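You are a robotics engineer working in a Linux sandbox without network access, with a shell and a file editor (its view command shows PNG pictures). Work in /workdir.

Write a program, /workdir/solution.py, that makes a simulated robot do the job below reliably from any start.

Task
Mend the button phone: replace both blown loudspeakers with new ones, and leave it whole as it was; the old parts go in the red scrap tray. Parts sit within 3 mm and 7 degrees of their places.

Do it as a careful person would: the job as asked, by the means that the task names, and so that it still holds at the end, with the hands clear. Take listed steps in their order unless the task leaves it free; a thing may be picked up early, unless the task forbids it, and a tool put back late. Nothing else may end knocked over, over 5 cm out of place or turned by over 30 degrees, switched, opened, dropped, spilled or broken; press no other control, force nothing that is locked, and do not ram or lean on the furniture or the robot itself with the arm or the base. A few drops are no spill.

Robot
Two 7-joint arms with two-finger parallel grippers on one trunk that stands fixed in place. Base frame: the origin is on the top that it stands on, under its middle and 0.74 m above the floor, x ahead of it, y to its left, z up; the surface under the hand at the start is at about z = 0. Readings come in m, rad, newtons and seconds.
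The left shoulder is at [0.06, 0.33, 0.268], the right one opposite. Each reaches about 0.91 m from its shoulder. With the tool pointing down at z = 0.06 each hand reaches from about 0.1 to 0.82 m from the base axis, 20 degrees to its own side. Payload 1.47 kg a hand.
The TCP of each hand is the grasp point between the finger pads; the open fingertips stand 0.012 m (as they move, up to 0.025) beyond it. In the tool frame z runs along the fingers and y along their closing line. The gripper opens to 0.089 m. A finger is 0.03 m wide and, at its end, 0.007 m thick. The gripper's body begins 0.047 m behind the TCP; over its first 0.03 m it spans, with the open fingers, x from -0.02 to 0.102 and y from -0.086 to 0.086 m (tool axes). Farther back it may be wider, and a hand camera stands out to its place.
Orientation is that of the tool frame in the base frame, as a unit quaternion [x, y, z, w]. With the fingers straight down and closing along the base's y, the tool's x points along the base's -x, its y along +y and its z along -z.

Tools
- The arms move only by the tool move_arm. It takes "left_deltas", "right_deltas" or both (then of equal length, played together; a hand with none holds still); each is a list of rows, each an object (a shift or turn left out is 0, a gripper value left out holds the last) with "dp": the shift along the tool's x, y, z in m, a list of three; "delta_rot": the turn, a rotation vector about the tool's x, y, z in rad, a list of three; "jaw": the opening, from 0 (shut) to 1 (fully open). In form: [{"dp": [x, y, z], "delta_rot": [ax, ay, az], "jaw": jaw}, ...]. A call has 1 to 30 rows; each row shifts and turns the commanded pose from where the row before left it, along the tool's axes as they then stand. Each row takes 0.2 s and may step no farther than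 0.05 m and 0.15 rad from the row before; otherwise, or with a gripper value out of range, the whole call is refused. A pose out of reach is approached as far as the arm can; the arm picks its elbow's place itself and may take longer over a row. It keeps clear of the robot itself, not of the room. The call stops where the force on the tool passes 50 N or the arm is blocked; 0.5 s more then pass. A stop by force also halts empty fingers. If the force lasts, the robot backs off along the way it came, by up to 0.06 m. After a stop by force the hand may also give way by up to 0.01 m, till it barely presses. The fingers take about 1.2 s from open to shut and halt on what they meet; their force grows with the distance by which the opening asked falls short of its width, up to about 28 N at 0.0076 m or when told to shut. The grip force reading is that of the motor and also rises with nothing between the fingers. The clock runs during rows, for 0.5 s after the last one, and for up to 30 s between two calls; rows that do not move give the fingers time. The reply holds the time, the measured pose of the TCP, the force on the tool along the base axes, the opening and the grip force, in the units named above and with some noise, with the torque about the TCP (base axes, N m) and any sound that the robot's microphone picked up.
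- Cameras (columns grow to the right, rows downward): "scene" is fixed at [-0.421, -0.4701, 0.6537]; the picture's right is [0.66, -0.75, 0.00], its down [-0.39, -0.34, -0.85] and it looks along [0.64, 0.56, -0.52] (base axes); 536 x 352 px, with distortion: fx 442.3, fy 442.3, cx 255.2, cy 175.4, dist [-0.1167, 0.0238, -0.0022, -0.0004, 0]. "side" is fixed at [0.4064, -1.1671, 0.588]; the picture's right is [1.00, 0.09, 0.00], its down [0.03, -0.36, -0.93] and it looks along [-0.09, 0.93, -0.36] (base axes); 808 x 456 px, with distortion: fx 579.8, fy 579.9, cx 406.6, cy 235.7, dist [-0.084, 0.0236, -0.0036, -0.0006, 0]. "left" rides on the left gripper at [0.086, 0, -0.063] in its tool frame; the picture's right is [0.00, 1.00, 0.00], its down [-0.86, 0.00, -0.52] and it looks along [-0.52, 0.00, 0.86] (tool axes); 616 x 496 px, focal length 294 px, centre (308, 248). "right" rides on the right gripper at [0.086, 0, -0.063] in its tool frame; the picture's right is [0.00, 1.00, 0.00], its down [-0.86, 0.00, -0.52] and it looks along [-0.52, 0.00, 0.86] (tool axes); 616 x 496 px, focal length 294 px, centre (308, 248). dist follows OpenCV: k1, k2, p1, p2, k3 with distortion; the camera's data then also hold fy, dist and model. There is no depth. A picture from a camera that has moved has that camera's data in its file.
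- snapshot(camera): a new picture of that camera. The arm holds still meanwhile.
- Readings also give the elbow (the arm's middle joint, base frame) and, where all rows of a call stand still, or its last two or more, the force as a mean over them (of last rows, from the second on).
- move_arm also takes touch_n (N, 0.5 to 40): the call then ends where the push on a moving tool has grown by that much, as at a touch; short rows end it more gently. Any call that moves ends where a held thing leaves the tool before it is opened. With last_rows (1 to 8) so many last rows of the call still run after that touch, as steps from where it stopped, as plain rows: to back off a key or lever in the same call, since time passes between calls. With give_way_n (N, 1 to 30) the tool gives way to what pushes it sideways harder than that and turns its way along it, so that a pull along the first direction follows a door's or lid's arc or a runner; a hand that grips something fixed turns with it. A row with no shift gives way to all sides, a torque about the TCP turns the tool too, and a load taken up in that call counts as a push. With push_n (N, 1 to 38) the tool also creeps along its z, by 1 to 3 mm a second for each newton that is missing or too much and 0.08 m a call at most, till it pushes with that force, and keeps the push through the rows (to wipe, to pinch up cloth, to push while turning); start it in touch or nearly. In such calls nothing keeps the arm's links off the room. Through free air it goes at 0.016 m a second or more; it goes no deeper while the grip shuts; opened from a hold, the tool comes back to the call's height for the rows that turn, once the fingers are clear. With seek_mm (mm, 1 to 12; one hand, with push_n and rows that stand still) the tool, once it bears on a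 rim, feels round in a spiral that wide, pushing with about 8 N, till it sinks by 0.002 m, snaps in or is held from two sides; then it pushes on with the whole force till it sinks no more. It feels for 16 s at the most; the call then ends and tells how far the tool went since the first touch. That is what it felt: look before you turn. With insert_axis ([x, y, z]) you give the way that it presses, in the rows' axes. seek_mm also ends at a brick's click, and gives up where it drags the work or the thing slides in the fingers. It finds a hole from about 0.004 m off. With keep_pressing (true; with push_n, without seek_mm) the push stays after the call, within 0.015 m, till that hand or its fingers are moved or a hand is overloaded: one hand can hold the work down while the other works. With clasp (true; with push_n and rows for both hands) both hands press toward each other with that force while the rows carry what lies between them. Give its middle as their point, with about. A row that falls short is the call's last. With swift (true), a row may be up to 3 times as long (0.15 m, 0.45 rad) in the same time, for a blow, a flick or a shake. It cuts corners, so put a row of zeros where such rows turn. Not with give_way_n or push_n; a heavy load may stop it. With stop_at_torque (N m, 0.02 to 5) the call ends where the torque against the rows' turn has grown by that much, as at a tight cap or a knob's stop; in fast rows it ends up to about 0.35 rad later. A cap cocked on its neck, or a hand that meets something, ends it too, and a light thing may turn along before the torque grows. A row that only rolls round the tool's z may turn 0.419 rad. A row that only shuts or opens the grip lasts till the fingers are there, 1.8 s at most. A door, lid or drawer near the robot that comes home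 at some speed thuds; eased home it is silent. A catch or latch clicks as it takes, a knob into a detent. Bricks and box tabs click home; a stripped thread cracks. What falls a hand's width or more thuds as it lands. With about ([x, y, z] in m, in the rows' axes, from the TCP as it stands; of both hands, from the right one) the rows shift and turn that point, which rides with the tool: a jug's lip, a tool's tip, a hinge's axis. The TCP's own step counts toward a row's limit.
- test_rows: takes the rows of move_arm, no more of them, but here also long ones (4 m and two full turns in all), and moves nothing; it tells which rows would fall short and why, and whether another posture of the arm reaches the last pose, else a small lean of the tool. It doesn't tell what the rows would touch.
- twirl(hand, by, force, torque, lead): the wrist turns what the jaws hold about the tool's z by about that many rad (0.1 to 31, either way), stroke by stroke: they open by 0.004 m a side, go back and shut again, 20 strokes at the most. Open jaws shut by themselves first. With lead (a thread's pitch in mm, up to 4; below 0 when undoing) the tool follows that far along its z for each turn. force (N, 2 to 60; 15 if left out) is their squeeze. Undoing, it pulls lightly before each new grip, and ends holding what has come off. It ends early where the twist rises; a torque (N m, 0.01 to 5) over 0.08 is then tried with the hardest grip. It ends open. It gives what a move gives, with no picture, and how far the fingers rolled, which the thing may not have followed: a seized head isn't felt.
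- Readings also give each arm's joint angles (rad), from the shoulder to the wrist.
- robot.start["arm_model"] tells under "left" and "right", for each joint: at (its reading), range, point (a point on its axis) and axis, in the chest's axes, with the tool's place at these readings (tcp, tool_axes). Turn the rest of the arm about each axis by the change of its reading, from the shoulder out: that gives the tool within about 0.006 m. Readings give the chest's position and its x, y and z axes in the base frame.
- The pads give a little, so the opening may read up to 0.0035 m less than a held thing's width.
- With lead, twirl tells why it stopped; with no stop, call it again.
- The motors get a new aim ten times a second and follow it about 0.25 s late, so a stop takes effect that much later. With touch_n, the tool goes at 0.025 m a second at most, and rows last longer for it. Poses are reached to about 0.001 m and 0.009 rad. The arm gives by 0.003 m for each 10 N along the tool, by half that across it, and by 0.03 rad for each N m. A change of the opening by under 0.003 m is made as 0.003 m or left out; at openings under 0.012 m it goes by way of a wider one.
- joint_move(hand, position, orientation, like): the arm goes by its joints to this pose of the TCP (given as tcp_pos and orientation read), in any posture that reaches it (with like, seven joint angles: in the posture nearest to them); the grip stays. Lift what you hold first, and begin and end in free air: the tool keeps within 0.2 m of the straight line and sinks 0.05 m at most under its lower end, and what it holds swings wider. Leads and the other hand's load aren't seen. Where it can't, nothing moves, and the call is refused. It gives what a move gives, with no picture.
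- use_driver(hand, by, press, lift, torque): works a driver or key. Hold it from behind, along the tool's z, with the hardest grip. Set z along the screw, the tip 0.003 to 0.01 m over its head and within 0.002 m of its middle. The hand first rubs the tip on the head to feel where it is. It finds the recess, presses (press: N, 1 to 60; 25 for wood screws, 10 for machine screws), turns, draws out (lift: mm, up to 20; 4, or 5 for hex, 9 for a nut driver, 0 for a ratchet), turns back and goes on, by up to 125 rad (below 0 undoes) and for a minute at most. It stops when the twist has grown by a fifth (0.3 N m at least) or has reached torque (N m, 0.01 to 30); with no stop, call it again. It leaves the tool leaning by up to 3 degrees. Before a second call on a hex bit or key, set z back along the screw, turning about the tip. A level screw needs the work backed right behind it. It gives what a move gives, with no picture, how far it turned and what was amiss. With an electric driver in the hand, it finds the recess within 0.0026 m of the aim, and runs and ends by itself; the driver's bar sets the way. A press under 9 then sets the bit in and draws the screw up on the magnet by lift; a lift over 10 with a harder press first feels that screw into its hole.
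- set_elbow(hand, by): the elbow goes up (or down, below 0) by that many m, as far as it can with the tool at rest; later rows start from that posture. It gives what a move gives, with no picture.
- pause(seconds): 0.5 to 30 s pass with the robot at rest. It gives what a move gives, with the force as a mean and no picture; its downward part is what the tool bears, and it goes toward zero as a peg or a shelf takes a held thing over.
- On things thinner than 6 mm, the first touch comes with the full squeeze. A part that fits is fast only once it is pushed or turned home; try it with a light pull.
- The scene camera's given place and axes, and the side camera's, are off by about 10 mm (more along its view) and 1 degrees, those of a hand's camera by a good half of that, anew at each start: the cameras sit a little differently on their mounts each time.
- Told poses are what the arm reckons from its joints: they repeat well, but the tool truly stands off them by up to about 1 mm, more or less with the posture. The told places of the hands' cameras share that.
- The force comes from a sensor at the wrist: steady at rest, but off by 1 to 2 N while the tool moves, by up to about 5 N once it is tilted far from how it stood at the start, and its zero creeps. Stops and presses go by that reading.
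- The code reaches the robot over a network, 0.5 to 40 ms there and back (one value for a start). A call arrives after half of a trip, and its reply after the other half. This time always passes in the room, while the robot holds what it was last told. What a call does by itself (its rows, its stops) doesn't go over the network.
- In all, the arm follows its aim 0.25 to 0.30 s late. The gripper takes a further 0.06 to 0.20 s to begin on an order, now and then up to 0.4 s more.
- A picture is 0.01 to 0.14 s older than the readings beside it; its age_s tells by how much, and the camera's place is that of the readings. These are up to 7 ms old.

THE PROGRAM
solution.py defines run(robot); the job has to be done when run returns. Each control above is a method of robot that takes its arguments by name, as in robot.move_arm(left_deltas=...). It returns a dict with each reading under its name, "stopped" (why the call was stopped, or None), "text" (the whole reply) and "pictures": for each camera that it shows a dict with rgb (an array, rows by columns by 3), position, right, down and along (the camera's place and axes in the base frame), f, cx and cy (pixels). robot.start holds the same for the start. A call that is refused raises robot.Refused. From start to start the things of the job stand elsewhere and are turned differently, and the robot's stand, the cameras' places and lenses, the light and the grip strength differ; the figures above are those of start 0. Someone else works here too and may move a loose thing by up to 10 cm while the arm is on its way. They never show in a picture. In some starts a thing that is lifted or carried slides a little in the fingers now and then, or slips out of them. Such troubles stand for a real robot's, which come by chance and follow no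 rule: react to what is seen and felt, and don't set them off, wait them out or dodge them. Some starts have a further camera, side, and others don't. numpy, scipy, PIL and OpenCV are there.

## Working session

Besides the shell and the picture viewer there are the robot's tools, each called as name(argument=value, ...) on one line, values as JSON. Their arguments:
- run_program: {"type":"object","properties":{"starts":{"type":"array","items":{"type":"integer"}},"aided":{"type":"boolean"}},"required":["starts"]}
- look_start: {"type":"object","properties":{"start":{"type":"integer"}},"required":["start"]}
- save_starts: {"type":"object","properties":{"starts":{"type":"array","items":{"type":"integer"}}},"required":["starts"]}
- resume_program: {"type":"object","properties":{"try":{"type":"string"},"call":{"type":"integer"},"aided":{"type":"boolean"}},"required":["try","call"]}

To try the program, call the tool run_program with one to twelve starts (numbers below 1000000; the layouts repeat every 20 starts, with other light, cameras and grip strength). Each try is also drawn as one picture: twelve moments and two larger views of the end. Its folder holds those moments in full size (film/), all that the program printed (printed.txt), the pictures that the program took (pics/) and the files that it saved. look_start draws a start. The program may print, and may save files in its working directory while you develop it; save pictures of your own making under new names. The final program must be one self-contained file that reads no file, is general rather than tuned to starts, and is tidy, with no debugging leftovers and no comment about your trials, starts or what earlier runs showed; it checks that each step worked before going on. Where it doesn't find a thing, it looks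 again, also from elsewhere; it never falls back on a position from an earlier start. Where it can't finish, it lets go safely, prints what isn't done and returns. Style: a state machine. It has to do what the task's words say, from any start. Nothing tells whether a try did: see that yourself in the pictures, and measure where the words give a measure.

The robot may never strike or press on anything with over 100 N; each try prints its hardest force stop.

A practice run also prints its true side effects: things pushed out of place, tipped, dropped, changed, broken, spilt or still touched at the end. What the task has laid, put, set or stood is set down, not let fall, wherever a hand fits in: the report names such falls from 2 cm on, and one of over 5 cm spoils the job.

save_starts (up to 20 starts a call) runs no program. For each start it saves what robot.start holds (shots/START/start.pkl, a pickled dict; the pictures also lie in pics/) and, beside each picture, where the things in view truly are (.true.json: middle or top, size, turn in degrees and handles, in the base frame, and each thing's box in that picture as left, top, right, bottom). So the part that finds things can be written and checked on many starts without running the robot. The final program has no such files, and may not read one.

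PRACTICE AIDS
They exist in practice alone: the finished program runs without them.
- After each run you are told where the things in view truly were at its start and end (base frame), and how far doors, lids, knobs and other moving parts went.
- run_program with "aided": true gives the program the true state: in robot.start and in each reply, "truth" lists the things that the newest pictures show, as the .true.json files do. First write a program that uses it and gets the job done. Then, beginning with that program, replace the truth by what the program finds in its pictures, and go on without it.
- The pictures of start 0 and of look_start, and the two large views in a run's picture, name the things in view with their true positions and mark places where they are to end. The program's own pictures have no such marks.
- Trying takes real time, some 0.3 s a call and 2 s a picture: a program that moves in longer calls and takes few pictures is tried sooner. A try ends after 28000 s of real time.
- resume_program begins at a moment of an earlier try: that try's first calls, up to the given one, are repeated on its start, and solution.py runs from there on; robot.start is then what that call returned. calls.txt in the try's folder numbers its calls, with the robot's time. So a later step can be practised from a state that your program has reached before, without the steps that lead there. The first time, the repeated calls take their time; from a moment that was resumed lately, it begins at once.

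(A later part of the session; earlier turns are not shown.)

```bash
cd /workdir; cut -c1-190 runs/015_start0/log.txt | head -150
```

```text
0s survey  
      look v001 
      look v002 
7s plan  
      look v003 
      look v004 
      look v005 
      look v006 
      look v007 
      look v008 
    calibrate (array([275.4, 159.5,  45.1,   0. ,   0. , -89.9]), array([ 3.2, -1.5,  9.6,  0.4,  0.1,  0. ]))
40s locate back cover left
      look v009 [([0.275, 0.16, 0.038], -90.0, 0)]
    recognise (array([275.4, 159.4,  45.3,   0.1,  -0.2, -90. ]), 'home', array([ 0.1, -0. ,  0.2,  0.1, -0.2, -0. ]))
42s grip back cover left
       44.9 {'touch_n': 4}   [275.8 159.6  56.4] [-0.1, 0.0, 0.0] 0.07
       48.4   ['heard: pop'] [275.6 159.2  72.2] [-0.3, -0.1, -0.4] 0.058
50s lay_aside back cover left
      look v010 [([0.384, 0.173, 0.06], -90.0, 0)]
    look_at_grip [  0.    0.  -11.2   0.3  -0.2   0. ]
       55.0 {'touch_n': 4}   [384.1 172.4  30.3] [-0.2, -0.1, -0.4] 0.058
       57.1 {'touch_n': 3.0} stopped in row 8 (left hand): the force on the tool changed by as much as was asked; the commanded pose now li  [384.3 172.2  25.8] [-0.5, 0.2, 0.5] 0.058
    set_down [384.  172.   15.    0.    0.  -89.9]
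done: lay aside the back cover
60s locate battery left
      look v011 [([0.275, 0.16, 0.036], -90.0, 0)]
    recognise (array([275.5, 159.8,  40.3,   0.3,  -0.1, -90. ]), 'home', array([-0.3,  0.1, -0.8,  0.3, -0.1, -0. ]))
62s grip battery left
       64.9 {'touch_n': 4}   [276.2 159.5  57.3] [-0.2, -0.3, -0.3] 0.0552
69s lay_aside battery left
      look v012 [([0.161, 0.121, 0.058], -90.0, 0)]
    look_at_grip [ -0.3  -0.  -17.2  -0.   -0.    0. ]
       76.0 {'touch_n': 4}   [160.7 120.3  32.4] [-0.3, -0.1, -0.6] 0.0432
       77.8 {'touch_n': 3.0} stopped in row 7 (left hand): the force on the tool changed by as much as was asked; the commanded pose now li  [160.8 120.1  27.1] [-0.3, -0.3, -0.6] 0.0432
    set_down [160.  120.   11.    0.    0.  -89.9]
done: lay aside the battery
81s locate inner cover left
      look v013 [([0.275, 0.16, 0.035], -90.0, 0)]
    recognise (array([275.4, 159.5,  41.7,   0.1,  -0.1, -90. ]), 'home', array([-0. ,  0. ,  0.3,  0.1, -0.1, -0. ]))
83s grip inner cover left
       86.0 {'touch_n': 4}   [275.1 110.3  56.5] [-0.1, -0.4, 0.2] 0.0632
       89.3   ['heard: pop'] [275.  110.4  72.8] [-0.2, -0.3, -0.3] 0.0508
91s lay_aside inner cover left
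      look v014 [([0.344, 0.34, 0.06], -90.0, 1)]
    look_at_grip [-49.    0.1 -14.6   0.    0.4  -0. ]
       96.5 {'touch_n': 4}   [344.2 290.9  32.2] [-0.3, -0.4, 0.4] 0.0508
       98.5 {'touch_n': 3.0} stopped in row 7 (left hand): the force on the tool changed by as much as was asked; the commanded pose now li  [344.6 290.9  28.4] [-0.3, -0.4, 0.4] 0.0508
    set_down [344.  340.   13.5   0.    0.  -89.9]
done: lay aside the inner cover
101s locate blown loudspeaker left
      look v015 [([0.275, 0.209, 0.033], -90.0, 0), ([0.275, 0.111, 0.033], -90.0, 0)]
    recognise (array([275.4, 110.5,  37.5,   0. ,   0. , -89.9]), 'home', array([ 0.,  0.,  0.,  0.,  0., -0.]))
104s grip blown loudspeaker left
       106.4 {'touch_n': 4}   [275.4 110.5  57.2] [-0.2, -0.3, 0.1] 0.0344
110s scrap blown loudspeaker left
      look v016 [([0.285, -0.209, 0.057], -90.0, 0)]
    find_tray [ 269.2 -225.2   12.5    0.     0.    90. ]
      look v017 [([0.269, -0.203, 0.058], -90.0, 0)]
    find_tray [ 281.2 -225.2   12.5    0.     0.    90. ]
      look v018 [([0.282, -0.203, 0.058], -90.0, 0)]
    find_tray [ 281.2 -225.2   12.5    0.     0.    90. ]
       119.8 {'touch_n': 4}   [ 281.4 -203.1   38.1] [-0.4, -0.6, 0.2] 0.022
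       122.1 {'touch_n': 3.0} stopped in row 9 (left hand): the force on the tool changed by as much as was asked; the commanded pose now li  [ 281.4 -203.2   33.2] [-0.4, -0.4, 0.5] 0.022
    set_down [ 281.2 -203.2   14.     0.     0.   -90. ]
done: scrap the blown loudspeaker
125s locate blown loudspeaker left
      look v019 [([0.275, 0.209, 0.033], -90.0, 0)]
    recognise (array([275.3, 208.5,  37.5,   0. ,   0. , -89.9]), 'home', array([ 0.,  0.,  0.,  0.,  0., -0.]))
128s grip blown loudspeaker left
       131.2 {'touch_n': 4}   [275.6 208.8  56.5] [-0.4, -0.4, 0.1] 0.0336
135s scrap blown loudspeaker left
      look v020 [([0.284, -0.247, 0.059], -90.0, 0)]
    find_tray [ 283.4 -231.5   12.5    0.     0.    82.5]
       142.8 {'touch_n': 4}   [ 281.3 -247.2   37.7] [-0.2, -0.2, 0.2] 0.022
       144.9 {'touch_n': 3.0} stopped in row 8 (left hand): the force on the tool changed by as much as was asked; the commanded pose now li  [ 281.2 -247.9   33.2] [-0.3, -0.4, 0.6] 0.022
    set_down [ 281.2 -247.2   14.     0.     0.   -90. ]
done: scrap the blown loudspeaker
148s locate new loudspeaker left
      look v021 [([0.077, -0.058, 0.005], 178.0, 0), ([0.397, 0.078, 0.005], 174.0, 0)]
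    recognise (array([ 76.3, -56.8,   7.1,  -0.7,  -0.2,  27.6]), '', '')
151s grip new loudspeaker left
       155.6 {'touch_n': 4}   [ 77.  -57.8  27.4] [-0.3, -0.3, 0.2] 0.0336
162s insert new loudspeaker left
      look v022 [([0.275, 0.109, 0.061], 148.0, 0), ([0.397, 0.078, 0.005], 174.0, 0)]
    look_at_grip [  0.9   0.1 -17.5  -0.   -0.7  -0. ]
       169.0 {'touch_n': 3.0} stopped in row 6 (left hand): the force on the tool changed by as much as was asked; the commanded pose now li  [274.9 110.7  56.5] [-0.3, -0.4, 0.6] 0.0216
       off home [ 0.5 -0.4  1.6  0.1 -0.1 -0.1]
       172.2 {'touch_n': 3.0} stopped in row 6 (left hand): the force on the tool changed by as much as was asked; the commanded pose now li  [275.8 111.4  56.6] [-0.2, -0.3, 0.5] 0.0216
       off home [-0.2  0.5  1.7  0.2  0.  -0.1]
       175.3 {'touch_n': 3.0} stopped in row 5 (left hand): the force on the tool changed by as much as was asked; the commanded pose now li  [274.8 111.   57.1] [0.1, -0.3, 0.2] 0.0216
       off home [ 0.2 -0.7  2.2 -0.4  0.   0.3]
       178.7 {'touch_n': 3.0} stopped in row 6 (left hand): the force on the tool changed by as much as was asked; the commanded pose now li  [275.5 111.5  56.6] [-0.3, -0.4, 0.6] 0.0216
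       off home [-0.4  0.1  1.7 -0.1  0.3  0.3]
      look v023 [([0.276, 0.111, 0.038], 148.0, 1), ([0.397, 0.078, 0.005], 174.0, 0)]
    look_at_grip [  0.9   0.1 -17.4   0.1  -0.8   0. ]
       181.9 {'touch_n': 3.0} stopped in row 5 (left hand): the force on the tool changed by as much as was asked; the commanded pose now li  [275.8 111.4  56.5] [-0.4, -0.4, 1.4] 0.0216
       off home [-0.3  0.4  1.6  0.1  0.1 -0.2]
       185.1 {'touch_n': 3.0} stopped in row 6 (left hand): the force on the tool changed by as much as was asked; the commanded pose now li  [274.5 111.5  56.6] [-0.4, -0.6, 0.6] 0.0216
       off home [-0.4 -0.8  1.7  0.1  0.1  0.3]
       188.0 {'touch_n': 3.0} stopped in row 4 (left hand): the force on the tool changed by as much as was asked; the commanded pose now li  [276.  109.8  58.4] [-0.4, -0.3, 0.8] 0.0216
       off home [ 1.6  0.6  3.5  0.1 -0.7 -0.2]
       191.1 {'touch_n': 3.0} stopped in row 5 (left hand): the force on the tool changed by as much as was asked; the commanded pose now li  [274.5 112.8  58.2] [-0.2, -0.7, 0.8] 0.0216
       off home [-1.7 -0.8  3.3  0.1  0.1  0.3]
      look v024 [([0.274, 0.113, 0.038], 148.0, 1), ([0.397, 0.078, 0.005], 174.0, 0)]
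    look_at_grip [  0.9   0.1 -17.5   0.1  -0.7   0. ]
       194.2 {'touch_n': 3.0} stopped in row 5 (left hand): the force on the tool changed by as much as was asked; the commanded pose now li  [276.2 111.   57.5] [-0.5, -0.4, 1.0] 0.0216
       off home [ 0.1  0.9  2.5  0.2  0.2 -0.1]
       197.6 {'touch_n': 3.0} stopped in row 7 (left hand): the force on the tool changed by as much as was asked; the commanded pose now li  [274.3 111.2  56.5] [-0.2, -0.7, 0.4] 0.0216
       off home [ 0.  -0.9  1.5  0.4 -0.2 -0.1]
       200.6 {'touch_n': 3.0} stopped in row 4 (left hand): the force on the tool changed by as much as was asked; the commanded pose now li  [274.  109.9  58.3] [-0.3, -0.6, 0.5] 0.0216
       off home [ 1.3 -1.4  3.3 -0.3 -0.2  0.3]
       203.5 {'touch_n': 3.0} stopped in row 4 (left hand): the force on the tool changed by as much as was asked; the commanded pose now li  [275.7 112.1  57.6] [-0.7, -0.9, 0.4] 0.0216
       off home [-1.   0.4  2.6  0.1  0.2 -0.2]
trouble: the new loudspeaker does not go into its place
204s recover new loudspeaker left
206s grip_anew new loudspeaker left
206s lay_aside new loudspeaker left
      look v025 [([0.172, 0.044, 0.057], 148.0, 0), ([0.397, 0.078, 0.005], 174.0, 0)]
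    look_at_grip [  0.7   0.1 -17.5  -0.1   0.2   0. ]
       210.9 {'touch_n': 4}   [171.8  44.1  31.5] [-0.4, -0.4, 0.1] 0.0216
       213.0 {'touch_n': 3.0} stopped in row 8 (left hand): the force on the tool changed by as much as was asked; the commanded pose now li  [172.1  43.6  27.1] [-0.2, -0.5, 0.6] 0.0216
    set_down [172.   44.   10.    0.    0.  -89.9]
done: lay aside the new loudspeaker
216s locate new loudspeaker left
      look v026 [([0.172, 0.044, 0.005], 148.0, 0), ([0.397, 0.078, 0.005], 174.0, 0)]
    recognise (array([172.2,  43.9,   8.2,  -0. ,  -0.1, -89.9]), '', '')
218s grip new loudspeaker left
       221.0 {'touch_n': 4}   [172.4  43.2  28. ] [-0.4, -0.5, 0.2] 0.0336
225s insert new loudspeaker left
      look v027 [([0.275, 0.111, 0.058], 148.0, 0), ([0.397, 0.078, 0.005], 174.0, 0)]
    look_at_grip [  0.1   0.1 -18.4  -0.1  -0.6  -0. ]
       230.5 {'touch_n': 3.0} stopped in row 6 (left hand): the force on the tool changed by as much as was asked; the commanded pose now li  [275.2 110.3  56.6] [-0.2, -0.7, 0.5] 0.0216
       off home [ 0.2 -0.1  0.8  0.  -0.3  0.3]
233s inspect new loudspeaker left
      look v028 [([0.275, 0.111, 0.033], 148.0, 0), ([0.397, 0.078, 0.005], 174.0, 0)]
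    lies_at_home (np.True_, array([-0.2,  0. , -0.5, -0.2, -1.1,  0. ]))
done: fit the new loudspeaker
235s locate new loudspeaker left
      look v029 [([0.275, 0.111, 0.033], 148.0, 0), ([0.397, 0.078, 0.005], 174.0, 0)]
    recognise (array([396.8,  79.7,   6.6,  -0.7,  -0.1,  25.5]), '', '')
237s grip new loudspeaker left
       241.9 {'touch_n': 4}   [396.2  79.3  25.8] [-0.4, -0.6, 0.2] 0.0336
249s insert new loudspeaker left
      look v030 [([0.275, 0.111, 0.033], 148.0, 0), ([0.275, 0.207, 0.06], 159.0, 0)]
    look_at_grip [  1.5   0.1 -16.2  -0.1   0.1   0. ]
       255.4 {'touch_n': 3.0} stopped in row 4 (left hand): the force on the tool changed by as much as was asked; the commanded pose now li  [274.8 209.6  56.5] [-0.4, -0.8, 0.3] 0.022
       off home [ 0.4 -0.5  2.9 -0.1  0.1  0.1]
       258.3 {'touch_n': 3.0} stopped in row 4 (left hand): the force on the tool changed by as much as was asked; the commanded pose now li  [276.  210.1  56.4] [-0.2, -0.7, 0.9] 0.022
       off home [-0.1  0.7  2.8 -0.1  0.1  0.1]
       261.3 {'touch_n': 3.0} stopped in row 5 (left hand): the force on the tool changed by as much as was asked; the commanded pose now li  [275.4 209.8  56.7] [-0.3, -0.4, 0.6] 0.022
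```

View /workdir/runs/015_start0/film.png

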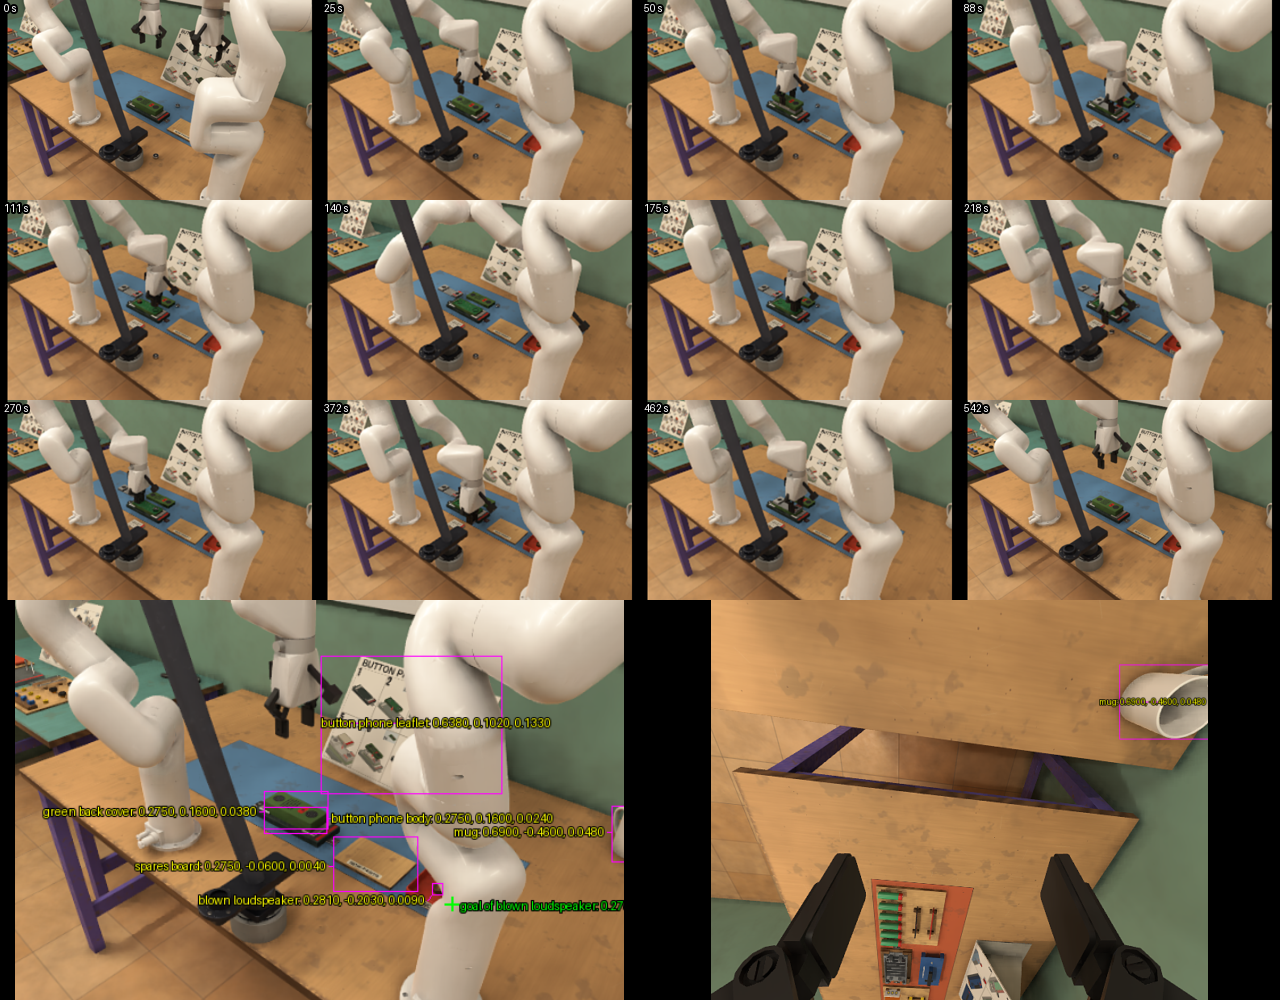

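```bash
cd /workdir && ls && wc -l src/*.py && cat mk.sh && cat dev_hooks.py && cat src/a_geom.py src/b_view.py src/c_fit.py
```

```text
crop.py
dev_hooks.py
dv.py
e1.py
e10.py
e11.py
e12.py
e2.py
e3.py
e4.py
e5.py
e6.py
e7.py
e8.py
e9.py
lib0.py
mk.sh
mont.py
pics
runs
shots
solution.py
src
start0
tmp
truth.py
  108 src/a_geom.py
   76 src/b_view.py
   84 src/c_fit.py
  156 src/d_models.py
  152 src/e_arm.py
   46 src/f_bench.py
  609 src/g_job.py
 1231 total
#!/bin/sh
cd /workdir
python - "$@" <<'P'
import glob,sys
s='\n\n'.join(open(f).read().rstrip('\n')+'\n' for f in sorted(glob.glob('src/[a-z]_*.py')))
for extra in sys.argv[1:]: s+=open(extra).read()
open('solution.py','w').write(s); compile(s,'solution.py','exec'); print(len(s.split('\n')),'lines')
P

# ---- development only
import pickle as _pk, time as _time
np.set_printoptions(suppress=True,linewidth=200,precision=1)
_n=[0]; _J=[None]; _T=[None]
_print=print
def print(*a):
    with open('log.txt','a') as f: _print(*a,file=f)
def _sh(p): return np.r_[p[:3,3]*1e3,np.degrees(turn_of(flat(0,0,0,-yaw_of(p))@p)[:2]),np.degrees(yaw_of(p))]
def _look(self):
    r=self.robot.snapshot(camera=self.side); picture=r["pictures"][self.side]
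    _n[0]+=1; J=_J[0]
    ok,buf=cv2.imencode('.png',np.asarray(picture['rgb'])[:,:,::-1])
    d={'pic':{k:v for k,v in picture.items() if k!='rgb'},'png':buf,'pose':self.pose,'mount':self.mount.copy(),'opening':self.opening,'side':self.side,'truth':r.get('truth'),
       'in_hand':J.in_hand,'part':J.steps[0].part.name if J.steps else None,'ppose':J.steps[0].part.pose if J.steps else None,'phone':J.phone}
    _pk.dump(d,open('v%03d.pkl'%_n[0],'wb'))
    tr=[(t['centre'],t['yaw'],t['tilt']) for t in r.get('truth') or [] if J.steps and J.part.name in t['name'] and 'centre' in t]
    print(f'      look v{_n[0]:03d}',tr or '')
    return View(picture,self.pose[:3,3],self.mount)
Arm.look=_look
_send=Arm.send
def _s(self,rows,**o):
    r=_send(self,rows,**o); t=self.reading['text']
    ex=[l[:160] for l in t.split('\n') if l.startswith('heard') or 'reach' in l]
    if r or ex or o: print('      ',self.reading['t'],o or '',(r or '')[:110],ex or '',self.pose[:3,3]*1e3,self.read('contact_force'),self.opening)
    return r
Arm.send=_s
_reach=Arm.reaches
def _r(self,*t):
    ok=_reach(self,*t)
    if not ok: print('      no reach',self.side,t[-1][:3,3]*1e3,round(np.degrees(heading_and_lean(t[-1])[0])),round(tilt_of(t[-1]),2))
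    return ok
Arm.reaches=_r
def _wrap(name,after=None):
    f=getattr(Job,name)
    def g(self,*a,**k):
        _J[0]=self
        if after is None: print(f"{(self.arm or self.arms[0]).reading['t']:.0f}s {name}",self.part.name if self.steps else '',self.arm.side if self.arm else '')
        r=f(self,*a,**k)
        if after: print('   ',name,after(self,r,*a))
        return r
    setattr(Job,name,g)
for _k in 'survey plan locate change_hands grip grip_anew lay_aside scrap insert press inspect recover give_up withdraw seek'.split(): _wrap(_k)
_wrap('calibrate',lambda s,r,*a:(_sh(r),_sh(inverse(CAMERA_MOUNT)@s.arm.mount)))
_wrap('recognise',lambda s,r,*a:None if r is None else (_sh(r),'home' if s.part.at_home else '',_sh(inverse(s.part.home)@r) if s.part.at_home else ''))
_wrap('look_at_grip',lambda s,r,*a:_sh(UPSIDE_DOWN@s.in_hand))
_wrap('find_tray',lambda s,r,*a:_sh(r))
_wrap('lies_at_home',lambda s,r,*a:(r,_sh(inverse(s.part.home)@s.part.pose)))
_wrap('set_down',lambda s,r,*a:_sh(a[0]))
_cg=Job.check_grip
def _c(self):
    if self.arm.reading['stopped'] and self.step.goal==HOME: print('       off home',_sh(inverse(self.part.home)@self.arm.pose@self.in_hand))
    _cg(self)
Job.check_grip=_c
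def run(robot):
    J=Job(robot); t0=_time.time()
    try: J.run()
    finally:
        L=open('log.txt').read().split('\n')
        _print(f"real {_time.time()-t0:.0f}s; done {sum(l.startswith('done') for l in L)};",[l[:90] for l in L if l.startswith(('trouble','NOT'))][:12])
"""Mend the button phone: open it, swap both loudspeakers, close it again.

The hand cameras find every thing by fitting a model of its top face.  A state
machine (class Job) takes one part after the other to its next place, and looks
and feels after each step whether that has worked.

Lengths are in m, angles in rad, poses are 4 x 4 matrices in the base frame.
A part's frame lies in the middle of its top face, with z up and x toward the
end that is marked in red.
"""
from contextlib import suppress
from dataclasses import dataclass, field
from functools import cached_property, partial
from itertools import chain, islice

import cv2
import numpy as np
from scipy import ndimage, optimize
from scipy.spatial.transform import Rotation

UP = np.array([0.0, 0.0, 1.0])


class Trouble(Exception):
    """A step did not work as it should."""


# ---------------------------------------------------------------- geometry

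def frame(position=(0, 0, 0), turn=(0, 0, 0)):
    """The pose with this position and rotation vector."""
    pose = np.eye(4)
    pose[:3, :3] = Rotation.from_rotvec(turn).as_matrix()
    pose[:3, 3] = position
    return pose


def flat(x, y, z, yaw):
    """The pose of a thing that lies level."""
    return frame((x, y, z), (0, 0, yaw))


def inverse(pose):
    back = np.eye(4)
    back[:3, :3] = pose[:3, :3].T
    back[:3, 3] = -pose[:3, :3].T @ pose[:3, 3]
    return back


def apply(pose, points):
    return np.asarray(points) @ pose[:3, :3].T + pose[:3, 3]


def shifted(pose, shift):
    """The pose moved along the base axes."""
    return frame(shift) @ pose


def at_height(pose, z):
    return shifted(pose, (0, 0, z - pose[2, 3]))


def turn_of(pose):
    return Rotation.from_matrix(pose[:3, :3]).as_rotvec()


def yaw_of(pose):
    return np.arctan2(pose[1, 0], pose[0, 0])


def tilt_of(pose):
    return np.arccos(np.clip(abs(pose[2, 2]), 0, 1))


def gap(a, b):
    """Distance and angle between two poses."""
    return np.linalg.norm(a[:3, 3] - b[:3, 3]), np.linalg.norm(turn_of(inverse(a) @ b))


def apart(a, b):
    """Level distance between two poses."""
    return np.linalg.norm(a[:2, 3] - b[:2, 3])


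def distinct(poses, distance):
    """Yields the poses, but not those that lie close to an earlier one."""
    kept = []
    for pose in poses:
        if all(apart(pose, other) > distance for other in kept):
            kept.append(pose)
            yield pose


def wrap(angle):
    return (angle + np.pi) % (2 * np.pi) - np.pi


def hand_pose(position, heading, lean=(0, 0, 0)):
    """The tool pointing down, its camera standing out toward heading."""
    return flat(*position, heading) @ frame(turn=(np.pi, 0, 0)) @ frame(turn=lean)


def heading_and_lean(pose):
    """The inverse of hand_pose."""
    axis = np.cross(-UP, pose[:3, 2])
    swing = axis / max(np.linalg.norm(axis), 1e-12) * tilt_of(pose)
    upright = frame(turn=-swing) @ pose
    return yaw_of(upright), upright[:3, :3].T @ swing
# ---------------------------------------------------------------- pictures

CAMERA_PITCH = 0.5439
CAMERA_MOUNT = frame((0.086, 0, -0.063), (0, -CAMERA_PITCH, 0)) @ frame(turn=(0, 0, np.pi / 2))


def is_bench(r, g, b):
    mat = (b > 1.2 * r) & (b > g) & (b > 50)
    wood = (r > 1.5 * b) & (r > 1.1 * g) & (r < 1.6 * g) & (r > 60)
    return mat | wood


def is_pale(r, g, b):
    return ~is_bench(r, g, b) & (np.minimum(r, b) > 0.65 * np.maximum(r, g)) & (g > 80)


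def is_red(r, g, b):
    return (r > 1.9 * g) & (g < 1.6 * b) & (r > 60)


def is_brown(r, g, b):
    return (r > 1.25 * g) & (g > 1.1 * b) & (r < 2.6 * g) & (r < 125) & (g < 75)


def channels(photo):
    return ndimage.gaussian_filter(photo, (0.8, 0.8, 0)).transpose(2, 0, 1) + 1


class View:
    """A picture of a hand camera, with the pose of the tool that carries it."""

    def __init__(self, picture, tcp, mount):
        self.rgb = np.asarray(picture["rgb"], np.float32)
        self.optics = np.array([[picture["f"], 0, picture["cx"] - 0.5],
                                [0, picture["f"], picture["cy"] - 0.5], [0, 0, 1]])
        axes = np.column_stack([picture[name] for name in ("right", "down", "along")])
        self.tool = frame(tcp, Rotation.from_matrix(axes @ CAMERA_MOUNT[:3, :3].T).as_rotvec())
        self.mount = mount

    @property
    def camera(self):
        return self.tool @ self.mount

    def project(self, points):
        rays = apply(inverse(self.camera), points) @ self.optics.T
        return rays[..., :2] / np.maximum(rays[..., 2:], 1e-3)

    def colours(self, pixels):
        """The colours at a two-dimensional array of pixels; black beyond the picture."""
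        return cv2.remap(self.rgb, pixels.astype(np.float32), None, cv2.INTER_LINEAR)

    def rectified(self, centre, axes, half):
        """A plane as a picture, half steps to either side of its centre along its two axes."""
        back = inverse(self.camera)
        plane = np.column_stack([back[:3, :3] @ axes.T, apply(back, centre - half @ axes)])
        return cv2.warpPerspective(self.rgb, self.optics @ plane, tuple(2 * half + 1),
                                   flags=cv2.INTER_LINEAR | cv2.WARP_INVERSE_MAP)

    @cached_property
    def bench(self):
        return is_bench(*channels(self.rgb))

    @cached_property
    def pale(self):
        return is_pale(*channels(self.rgb))

    @cached_property
    def bare(self):
        """Where the bench shows no edge."""
        edges = ndimage.morphological_gradient(np.log(channels(self.rgb)), (1, 3, 3)).max(axis=0)
        return ndimage.binary_erosion(self.bench & (edges < 0.16))

    def shows(self, mask, points):
        """The mask's values at these points in space; False beyond the picture."""
        pixels = np.moveaxis(self.project(points)[..., ::-1], -1, 0)
        return ndimage.map_coordinates(mask, pixels, order=0)
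# ---------------------------------------------------------------- fitting edges

PIXEL_NOISE = 0.4
# How far a pose may be off its guess: along, then about its own axes.
LEVEL = (0.01, 0.01, 0.01, 0.001, 0.001, 0.2)
LOOSE = (0.01, 0.01, 0.01, 0.3, 0.3, 0.2)
GRIPPED = (0.004, 0.001, 0.002, 0.005, 0.1, 0.01)
MOUNT_PLAY = (0.006, 0.006, 0.006, 0.01, 0.01, 0.01)


def match_edges(model, pose, view, reach):
    """Seeks each edge point of the model within reach pixels across its edge.

    Returns the pixels found, the edge's normals, and which points were found.
    """
    pixels = view.project(apply(pose, model.points))
    along = view.project(apply(pose, model.ends)) - view.project(apply(pose, model.starts))
    normals = np.column_stack([-along[:, 1], along[:, 0]])
    normals /= np.maximum(np.linalg.norm(normals, axis=1, keepdims=True), 1e-9)
    offsets = np.arange(-reach - 2, reach + 2.1, 0.5)
    profile = view.colours(pixels[:, None] + offsets[:, None] * normals[:, None])
    step, level, offsets = profile[:, 4:] - profile[:, :-4], profile[:, 2:-2], offsets[2:-2]
    wanted, middle = model.outside - model.inside, (model.outside + model.inside) / 2
    contrast = np.linalg.norm(wanted, axis=1, keepdims=True)
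    rise = np.einsum("pkc,pc->pk", step, wanted / contrast)
    gain = np.linalg.norm(level, axis=2) / np.linalg.norm(middle, axis=1, keepdims=True)
    likely = ((rise > 0.75 * np.linalg.norm(step, axis=2)) & (rise > 0.2 * gain * contrast)
              & (gain > 0.2) & (rise == ndimage.maximum_filter1d(rise, 5, axis=1)))
    likely[:, :2] = likely[:, -2:] = False
    merit = np.where(likely, rise * np.exp(-0.5 * (offsets / reach) ** 2), 0)
    rows, peak = np.arange(len(pixels)), np.clip(merit.argmax(axis=1), 2, len(offsets) - 3)
    before, top, after = (rise[rows, peak + k] for k in (-2, 0, 2))
    fine = 0.5 * (after - before) / np.maximum(2 * top - before - after, 1e-6)
    found = pixels + (offsets[peak] + np.clip(fine, -0.5, 0.5))[:, None] * normals
    return found, normals, merit.max(axis=1) > 0


def edge_errors(model, pose, view, match):
    found, normals, valid = match
    pixels = view.project(apply(pose, model.points[valid]))
    return ((pixels - found[valid]) * normals[valid]).sum(axis=1)


def agreement(model, pose, view):
    """The share of the model's edges that the view shows where this pose has them."""
    errors = edge_errors(model, pose, view, match_edges(model, pose, view, 2))
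    return (abs(errors) < 0.9).sum() / len(model.points)


def best_change(errors, play, scale):
    """The small poses, within their play, that make the pixel errors least; outliers count little."""
    def changes(scaled):
        return [frame(six[:3], six[3:]) for six in (scaled * play).reshape(-1, 6)]

    def residuals(scaled):
        error = np.concatenate(errors(*changes(scaled)))
        softened = np.sign(error) * scale * np.sqrt(np.log1p((error / scale) ** 2))
        return np.concatenate([softened / PIXEL_NOISE, scaled])

    return changes(optimize.least_squares(residuals, np.zeros(len(play)), method="lm").x)


def fit(model, guess, view, play, reaches):
    """The pose near the guess at which the model's edges fit the view best."""
    pose = guess
    for reach in reaches:
        match = match_edges(model, pose, view, reach)
        pose = guess @ best_change(lambda change: [edge_errors(model, guess @ change, view, match)],
                                   play, reach / 3)[0]
    return pose


def fit_mount(model, views, poses):
    """Corrects the views' shared mount so that they all show the model at one pose; returns it."""
    pairs = [(view, match_edges(model, pose, view, 2)) for view, pose in zip(views, poses)]
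    guess, mount = flat(*poses[0][:3, 3], yaw_of(poses[0])), views[0].mount

    def errors(change, mount_change):
        mount[:] = CAMERA_MOUNT @ mount_change
        return [edge_errors(model, guess @ change, *pair) for pair in pairs]

    change, mount_change = best_change(errors, LEVEL + MOUNT_PLAY, 10)
    mount[:] = CAMERA_MOUNT @ mount_change
    return guess @ change
```

```bash
cd /workdir && cat src/d_models.py src/e_arm.py src/f_bench.py
```

```text
# ---------------------------------------------------------------- what the things look like

GREEN, GREY, RED, BLACK = (82, 105, 55), (160, 155, 148), (190, 55, 45), (50, 48, 44)
CREAM, PRINT, DIM = (215, 200, 175), (175, 162, 140), (90, 100, 105)
EDGE_STEP = 0.001


@dataclass
class Mark:
    """A patch of one colour; with a ground colour, its outline is an edge to be fitted."""
    outline: np.ndarray     # closed and anticlockwise
    colour: tuple
    ground: tuple = None


def disc(x, radius, colour, ground=None, z=0.0):
    angle = np.linspace(0, 2 * np.pi, int(2 * np.pi * radius / EDGE_STEP))
    outline = np.column_stack([x + radius * np.cos(angle), radius * np.sin(angle), z + 0 * angle])
    return Mark(outline, colour, ground)


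def box(x, y, length, width, colour, ground=None, z=0.0):
    corners = [np.array([x + i * length / 2, y + j * width / 2, z])
               for i, j in ((1, 1), (-1, 1), (-1, -1), (1, -1), (1, 1))]
    sides = [np.linspace(a, b, int(np.linalg.norm(b - a) / EDGE_STEP), endpoint=False)
             for a, b in zip(corners, corners[1:])]
    return Mark(np.vstack(sides + corners[:1]), colour, ground)


def yaws(step, end=360):
    return [flat(0, 0, 0, yaw) for yaw in np.radians(np.arange(0, end, step))]


def flatter_twin(pose, view):
    """A disc looks the same at two tilts; this is the pose with the smaller one."""
    sight = view.camera[:3, 3] - pose[:3, 3]
    twin = pose @ frame(turn=np.pi * pose[:3, :3].T @ sight / np.linalg.norm(sight))
    return twin @ frame(turn=(0, 0, np.pi)) if twin[2, 2] > pose[2, 2] else pose


class Model:
    """A kind of thing, and how to find it in a view."""
    least_likeness = 0.4

    def __init__(self, size, grain, attitudes):
        self.length, self.width, self.height = size
        self.round = self.length == self.width
        self.grain, self.attitudes = grain, attitudes

    def search(self, view, centre, span, attitudes):
        """Rough poses within span of centre, the most alike first."""
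        margin = (np.array([self.length, self.width]) / 2 / self.grain).astype(int) + 8
        found = []
        for attitude in attitudes:
            axes = attitude[:3, :2].T * (1, 1, 0) * self.grain
            half = margin + int(span / np.linalg.norm(axes, axis=1).min())
            likeness = self.likeness(view.rectified(centre, axes, half))
            peaks = likeness >= np.maximum(cv2.dilate(likeness, np.ones((9, 9))),
                                           self.least_likeness)
            for cell in np.argwhere(peaks):
                shift = (cell - np.array(likeness.shape) // 2)[::-1] @ axes
                if np.linalg.norm(shift) <= span:
                    found.append((likeness[tuple(cell)], shifted(attitude, centre + shift)))
        return found

    def find(self, view, near, span, heights=None, attitudes=None):
        """The poses at which the view shows such a thing within span of near, the surest first."""
        found = [pair for z in heights or [near[2, 3]]
                 for pair in self.search(view, np.append(near[:2, 3], z), span,
                                         attitudes or self.attitudes)]
        rough = distinct([pose for _, pose in sorted(found, key=lambda pair: -pair[0])], 0.008)
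        return list(distinct(self.confirm(view, list(islice(rough, 25))), self.width / 2))


class Marked(Model):
    """A thing that is known by the marks on its top, given in the order of painting."""

    def __init__(self, size, grain, attitudes, sureness, marks):
        super().__init__(size, grain, attitudes)
        self.sureness = sureness
        edged = [mark for mark in marks if mark.ground]
        self.starts = np.vstack([mark.outline[:-1] for mark in edged])
        self.ends = np.vstack([mark.outline[1:] for mark in edged])
        self.points = (self.starts + self.ends) / 2
        counts = [len(mark.outline) - 1 for mark in edged]
        self.inside = np.repeat([mark.colour for mark in edged], counts, axis=0)
        self.outside = np.repeat([mark.ground for mark in edged], counts, axis=0)

        half = (marks[0].outline[:, :2].max(axis=0) / grain).astype(int)
        canvas = np.full((*(8 * half[::-1] + 4), 3), marks[0].colour, np.float32)
        for mark in marks:
            corners = 4 * (mark.outline[:, :2] / grain + half) + 1.5
            cv2.fillPoly(canvas, [np.round(16 * corners).astype(np.int32)], mark.colour, shift=4)
        canvas = cv2.resize(canvas, tuple(2 * half + 1), interpolation=cv2.INTER_AREA)
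        self.pattern = cv2.GaussianBlur(canvas, (0, 0), 0.8)

    def likeness(self, photo):
        return cv2.matchTemplate(cv2.GaussianBlur(photo, (0, 0), 0.6), self.pattern,
                                 cv2.TM_CCOEFF_NORMED)

    def confirm(self, view, guesses, play=LOOSE):
        """The fitted poses of those guesses that the view bears out, the surest first."""
        reaches = (3, 2, 2) if self.round else (8, 4, 2, 2)
        fits = [fit(self, guess, view, play, reaches) for guess in guesses]
        if self.round:
            fits = [fit(self, flatter_twin(pose, view), view, play, (2,)) for pose in fits]
        rated = [(agreement(self, pose, view), pose) for pose in fits]
        rated.sort(key=lambda pair: -pair[0])
        return [pose for share, pose in rated if share >= self.sureness]


class Plain(Model):
    """A thing that is known by its colour and size."""
    least_likeness = 0.45

    def __init__(self, size, grain, attitudes, has_colour):
        super().__init__(size, grain, attitudes)
        self.has_colour = has_colour

    def likeness(self, photo):
        """How much more of the colour there is inside the outline than around it."""
        own = self.has_colour(*channels(photo)).astype(np.float32)
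        seen = np.maximum(own, photo.max(axis=2) > 45)
        inner = (np.array([self.length, self.width]) / 2 / self.grain).astype(int) * 2 + 1
        own_in, seen_in, own_all, seen_all = (
            cv2.boxFilter(mask, -1, tuple(size), normalize=False)
            for size in (inner, inner + 10) for mask in (own, seen))
        inside = own_in / np.maximum(seen_in, 0.5 * inner.prod())
        return inside - (own_all - own_in + 1) / (seen_all - seen_in + 1)

    def confirm(self, view, guesses):
        return guesses


SEAT = 0.049    # of a loudspeaker, from the middle of the phone
LEANING = [yaw @ frame(turn=(tilt, 0, 0)) for tilt in (0.65, 1.0) for yaw in yaws(30, 180)]

BACK_COVER = Marked((0.142, 0.058, 0.015), 0.002, yaws(6), 0.7, [
    box(0, 0, 0.138, 0.054, GREEN),
    *(disc(x, 0.01385, BLACK, GREEN, z=0.00015) for x in (-SEAT, SEAT)),
    *(box(x, 0, 0.0029, 0.0399, BLACK, GREEN) for x in np.linspace(-0.027, 0.001, 5)),
    box(0.024, 0, 0.01435, 0.0264, RED, GREEN, z=0.0002),
    disc(0.024, 0.0037, BLACK, RED, z=0.0003)])
INNER_COVER = Marked((0.134, 0.051, 0.0135), 0.002, yaws(6), 0.7, [
    box(0, 0, 0.130, 0.048, GREY),
    *(disc(x, 0.0108, BLACK, GREY) for x in (-SEAT, SEAT)),
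    *(box(SEAT, y, 0.0258, 0.0078, RED, GREY) for y in (-0.019, 0.019))])
BATTERY = Marked((0.065, 0.043, 0.011), 0.002, yaws(10), 0.65, [
    box(0, 0, 0.07, 0.048, DIM),
    box(0, 0, 0.0644, 0.043, CREAM, DIM),
    box(-0.005, 0.005, 0.042, 0.014, PRINT),
    box(0.0267, 0, 0.0086, 0.0407, RED, CREAM, z=0.00015)])
NEW_SPEAKER = Marked((0.022, 0.022, 0.010), 0.0013, [np.eye(4), *LEANING], 0.85, [
    disc(0, 0.011, GREY), disc(0, 0.0093, BLACK, GREY), disc(0, 0.00405, GREY, BLACK)])
BLOWN_SPEAKER = Plain((0.022, 0.022, 0.010), 0.0015, [np.eye(4)], is_brown)
TRAY = Plain((0.13, 0.10, 0.025), 0.003, yaws(7.5, 180), is_red)


# ---------------------------------------------------------------- arms

SHOULDER = (0.06, 0.33)
FULL_OPENING = 0.089
WRIST_RANGE = np.radians(150)


def fingertip(opening):
    """How far the fingertips stand beyond the TCP."""
    return np.interp(opening, [0, 0.022, 0.03, 0.04, 0.05, 0.06, 0.075, 0.089],
                     [0.0248, 0.0255, 0.0252, 0.0245, 0.0232, 0.0213, 0.0177, 0.0127])


def overlook(x, y, height):
    """The pose at which the camera, on the robot's side of the hand, looks straight down."""
    tool = hand_pose((0, 0, 0), np.pi, (0, CAMERA_PITCH, 0))
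    return shifted(tool, (x, y, height) - (tool @ CAMERA_MOUNT)[:3, 3])


class Arm:
    """One arm with its gripper and camera, moved to absolute poses."""

    def __init__(self, robot, side):
        self.robot, self.side = robot, side
        self.sign = 1 if side == "left" else -1
        self.shoulder = np.array([SHOULDER[0], self.sign * SHOULDER[1]])
        self.reading = robot.start
        self.mount, self.calibrated = CAMERA_MOUNT.copy(), False
        self.start_afresh()

    def start_afresh(self):
        """Takes the measured pose as the commanded one, from which the rows count."""
        self.aim = self.pose
        self.doubt = 1.0        # variance of the aim, relative to that of one reading
        self.heading = self.azimuth(self.aim) + self.sign * self.read("joint angles")[6]

    def read(self, name):
        return self.reading[f"{self.side}_{name}"]

    @property
    def pose(self):
        return frame(self.read("tcp_pos"), Rotation.from_quat(self.read("orientation")).as_rotvec())

    @property
    def opening(self):
        return self.read("grip_width")

    def azimuth(self, pose):
        x, y = pose[:2, 3] - self.shoulder
        return np.arctan2(y, x)

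    def twist(self, pose):
        """About how far the wrist has to roll from its middle for this pose."""
        return wrap(heading_and_lean(pose)[0] - self.azimuth(pose))

    def path(self, targets, step, turn_step=0.14):
        """Poses at short steps through the targets, and the wound-up heading at their end."""
        poses, last = [self.aim], self.aim
        heading = self.heading + wrap(heading_and_lean(last)[0] - self.heading)
        for target in targets:
            lean, new_lean = heading_and_lean(last)[1], heading_and_lean(target)[1]
            roll = wrap(heading_and_lean(target)[0] - heading)
            shift = target[:3, 3] - last[:3, 3]
            if abs(roll) > 0.3 or np.linalg.norm(shift[:2]) > 0.05:
                roll = self.azimuth(target) + self.twist(target) - heading
            angle = abs(roll) + np.linalg.norm(new_lean - lean)
            count = max(1, int(np.ceil(max(np.linalg.norm(shift) / step, angle / turn_step))))
            for part in np.arange(1, count + 1) / count:
                poses.append(hand_pose(last[:3, 3] + part * shift, heading + part * roll,
                                       lean + part * (new_lean - lean)))
            last, heading = target, heading + roll
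        return poses, heading

    @staticmethod
    def rows(poses):
        steps = [inverse(a) @ b for a, b in zip(poses, poses[1:])]
        return [{"dp": s[:3, 3].tolist(), "delta_rot": turn_of(s).tolist()} for s in steps]

    def reaches(self, *targets):
        """Whether the arm can go through these poses; nothing moves."""
        for step, turn_step in ((0.1, 0.4), (0.2, 0.8), (0.4, 1.5)):
            rows = self.rows(self.path(targets, step, turn_step)[0])
            if len(rows) <= 30:
                try:
                    reply = self.robot.test_rows(**{f"{self.side}_deltas": rows})
                except self.robot.Refused:
                    break
                return "fall short" not in reply["text"]
        return False

    def send(self, rows, **options):
        self.reading = self.robot.move_arm(**{f"{self.side}_deltas": rows}, **options)
        return self.reading["stopped"]

    def follow(self, targets, step, opening=None, rest=0, **options):
        """Goes straight from target to target; returns why the move was cut short, or None."""
        poses, heading = self.path(targets, step)
        rows = self.rows(poses + poses[-1:] * rest)
        if opening is not None:
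            rows[0]["jaw"] = opening / FULL_OPENING
        stopped = None
        while rows and not stopped:
            stopped, rows = self.send(rows[:30], **options), rows[30:]
        if not stopped:
            self.doubt += 0.05 + (gap(self.aim, targets[-1])[0] / 0.1) ** 2
            self.aim, self.heading = targets[-1], heading
        return stopped

    def move(self, *targets, step=0.04, opening=None, rest=0):
        """Goes through free air, and makes sure of the arrival."""
        stopped = self.follow(targets, step, opening, rest)
        distance, angle = gap(self.pose, self.aim)
        if stopped or distance > 0.004 or angle > 0.03:
            self.start_afresh()
            raise Trouble(f"the {self.side} hand did not arrive ({stopped or 'out of reach'})")
        self.doubt /= self.doubt + 1
        error = inverse(self.aim) @ self.pose
        self.aim = self.aim @ frame(self.doubt * error[:3, 3], self.doubt * turn_of(error))

    def feel(self, target, force=3.0, step=0.001):
        """Goes slowly and without turning toward the target; returns whether something was met."""
        way = target[:3, 3] - self.aim[:3, 3]
        if self.follow([shifted(self.aim, way)], step, touch_n=force):
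            done = (self.pose - self.aim)[:3, 3] @ way / (way @ way)
            self.aim = shifted(self.aim, done * way)
            self.doubt += 1
            return True
        return False

    def swing(self, target):
        """Goes by the joints, high above the bench, into the posture with the elbow up."""
        posture = [-self.sign * self.azimuth(target), -0.3, 0, 2.1, 0, 1.3,
                   self.sign * self.twist(target)]
        self.reading = self.robot.joint_move(
            hand=self.side, position=target[:3, 3].tolist(), like=posture,
            orientation=Rotation.from_matrix(target[:3, :3]).as_quat().tolist())
        self.start_afresh()
        if self.reading["stopped"]:
            raise Trouble(f"the {self.side} arm was stopped ({self.reading['stopped']})")

    def set_opening(self, opening):
        self.send([{"jaw": opening / FULL_OPENING}])

    def heard(self, sound):
        return any(line.startswith("heard") and sound in line
                   for line in self.reading["text"].splitlines())

    def look(self):
        picture = self.robot.snapshot(camera=self.side)["pictures"][self.side]
        return View(picture, self.pose[:3, 3], self.mount)
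# ---------------------------------------------------------------- the bench

POST_RADIUS, BASE_RADIUS = 0.05, 0.07


def rectangle(x_range, y_range, step):
    """Points that fill a level rectangle about the origin."""
    xs, ys = (np.linspace(low, high, int((high - low) / step) + 2)
              for low, high in (x_range, y_range))
    return np.array([(x, y, 0) for x in xs for y in ys])


class Bench:
    """A map of where the bench is bare, and of how far the nearest tall thing is."""
    CELL, CORNER, SHAPE = 0.004, np.array([-0.1, -0.7]), (220, 350)

    def __init__(self, views):
        self.views = views
        spots = np.dstack(np.indices(self.SHAPE)) * self.CELL + self.CORNER
        self.points = np.dstack([spots, np.zeros(self.SHAPE)])
        self.bare, bench, pale = (
            np.any([view.shows(getattr(view, mask), self.points) for view in views], axis=0)
            for mask in ("bare", "bench", "pale"))
        tall = ndimage.binary_opening(pale & ~bench, np.ones((9, 9)))
        tall = ndimage.binary_closing(tall, np.ones((15, 15)))
        for y, radius in ((0, POST_RADIUS), (SHOULDER[1], BASE_RADIUS), (-SHOULDER[1], BASE_RADIUS)):
            tall |= np.linalg.norm(spots - (SHOULDER[0] if y else 0, y), axis=2) < radius
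        self.room = self.CELL * (ndimage.distance_transform_edt(~tall)
                                 - ndimage.distance_transform_edt(tall))

    def room_at(self, points):
        """How far these points are from tall things; below 0 within their outline."""
        cells = (np.atleast_2d(points)[:, :2] - self.CORNER) / self.CELL
        return ndimage.map_coordinates(self.room, cells.T, order=1, mode="nearest")

    def covered(self, pose, length, width):
        """The cells under a rectangle."""
        local = abs(apply(inverse(flat(*pose[:2, 3], 0, yaw_of(pose))), self.points))
        return (local[..., 0] < length / 2) & (local[..., 1] < width / 2)

    def bare_places(self, length, width, yaw, taken):
        """The points about which such a rectangle covers only bare bench that isn't taken."""
        middle = self.points[self.SHAPE[0] // 2, self.SHAPE[1] // 2]
        footprint = self.covered(flat(*middle, yaw), length, width).astype(np.float32)
        blocked = (~self.bare | taken).astype(np.float32)
        return self.points[cv2.filter2D(blocked, -1, footprint) < 0.5]
```

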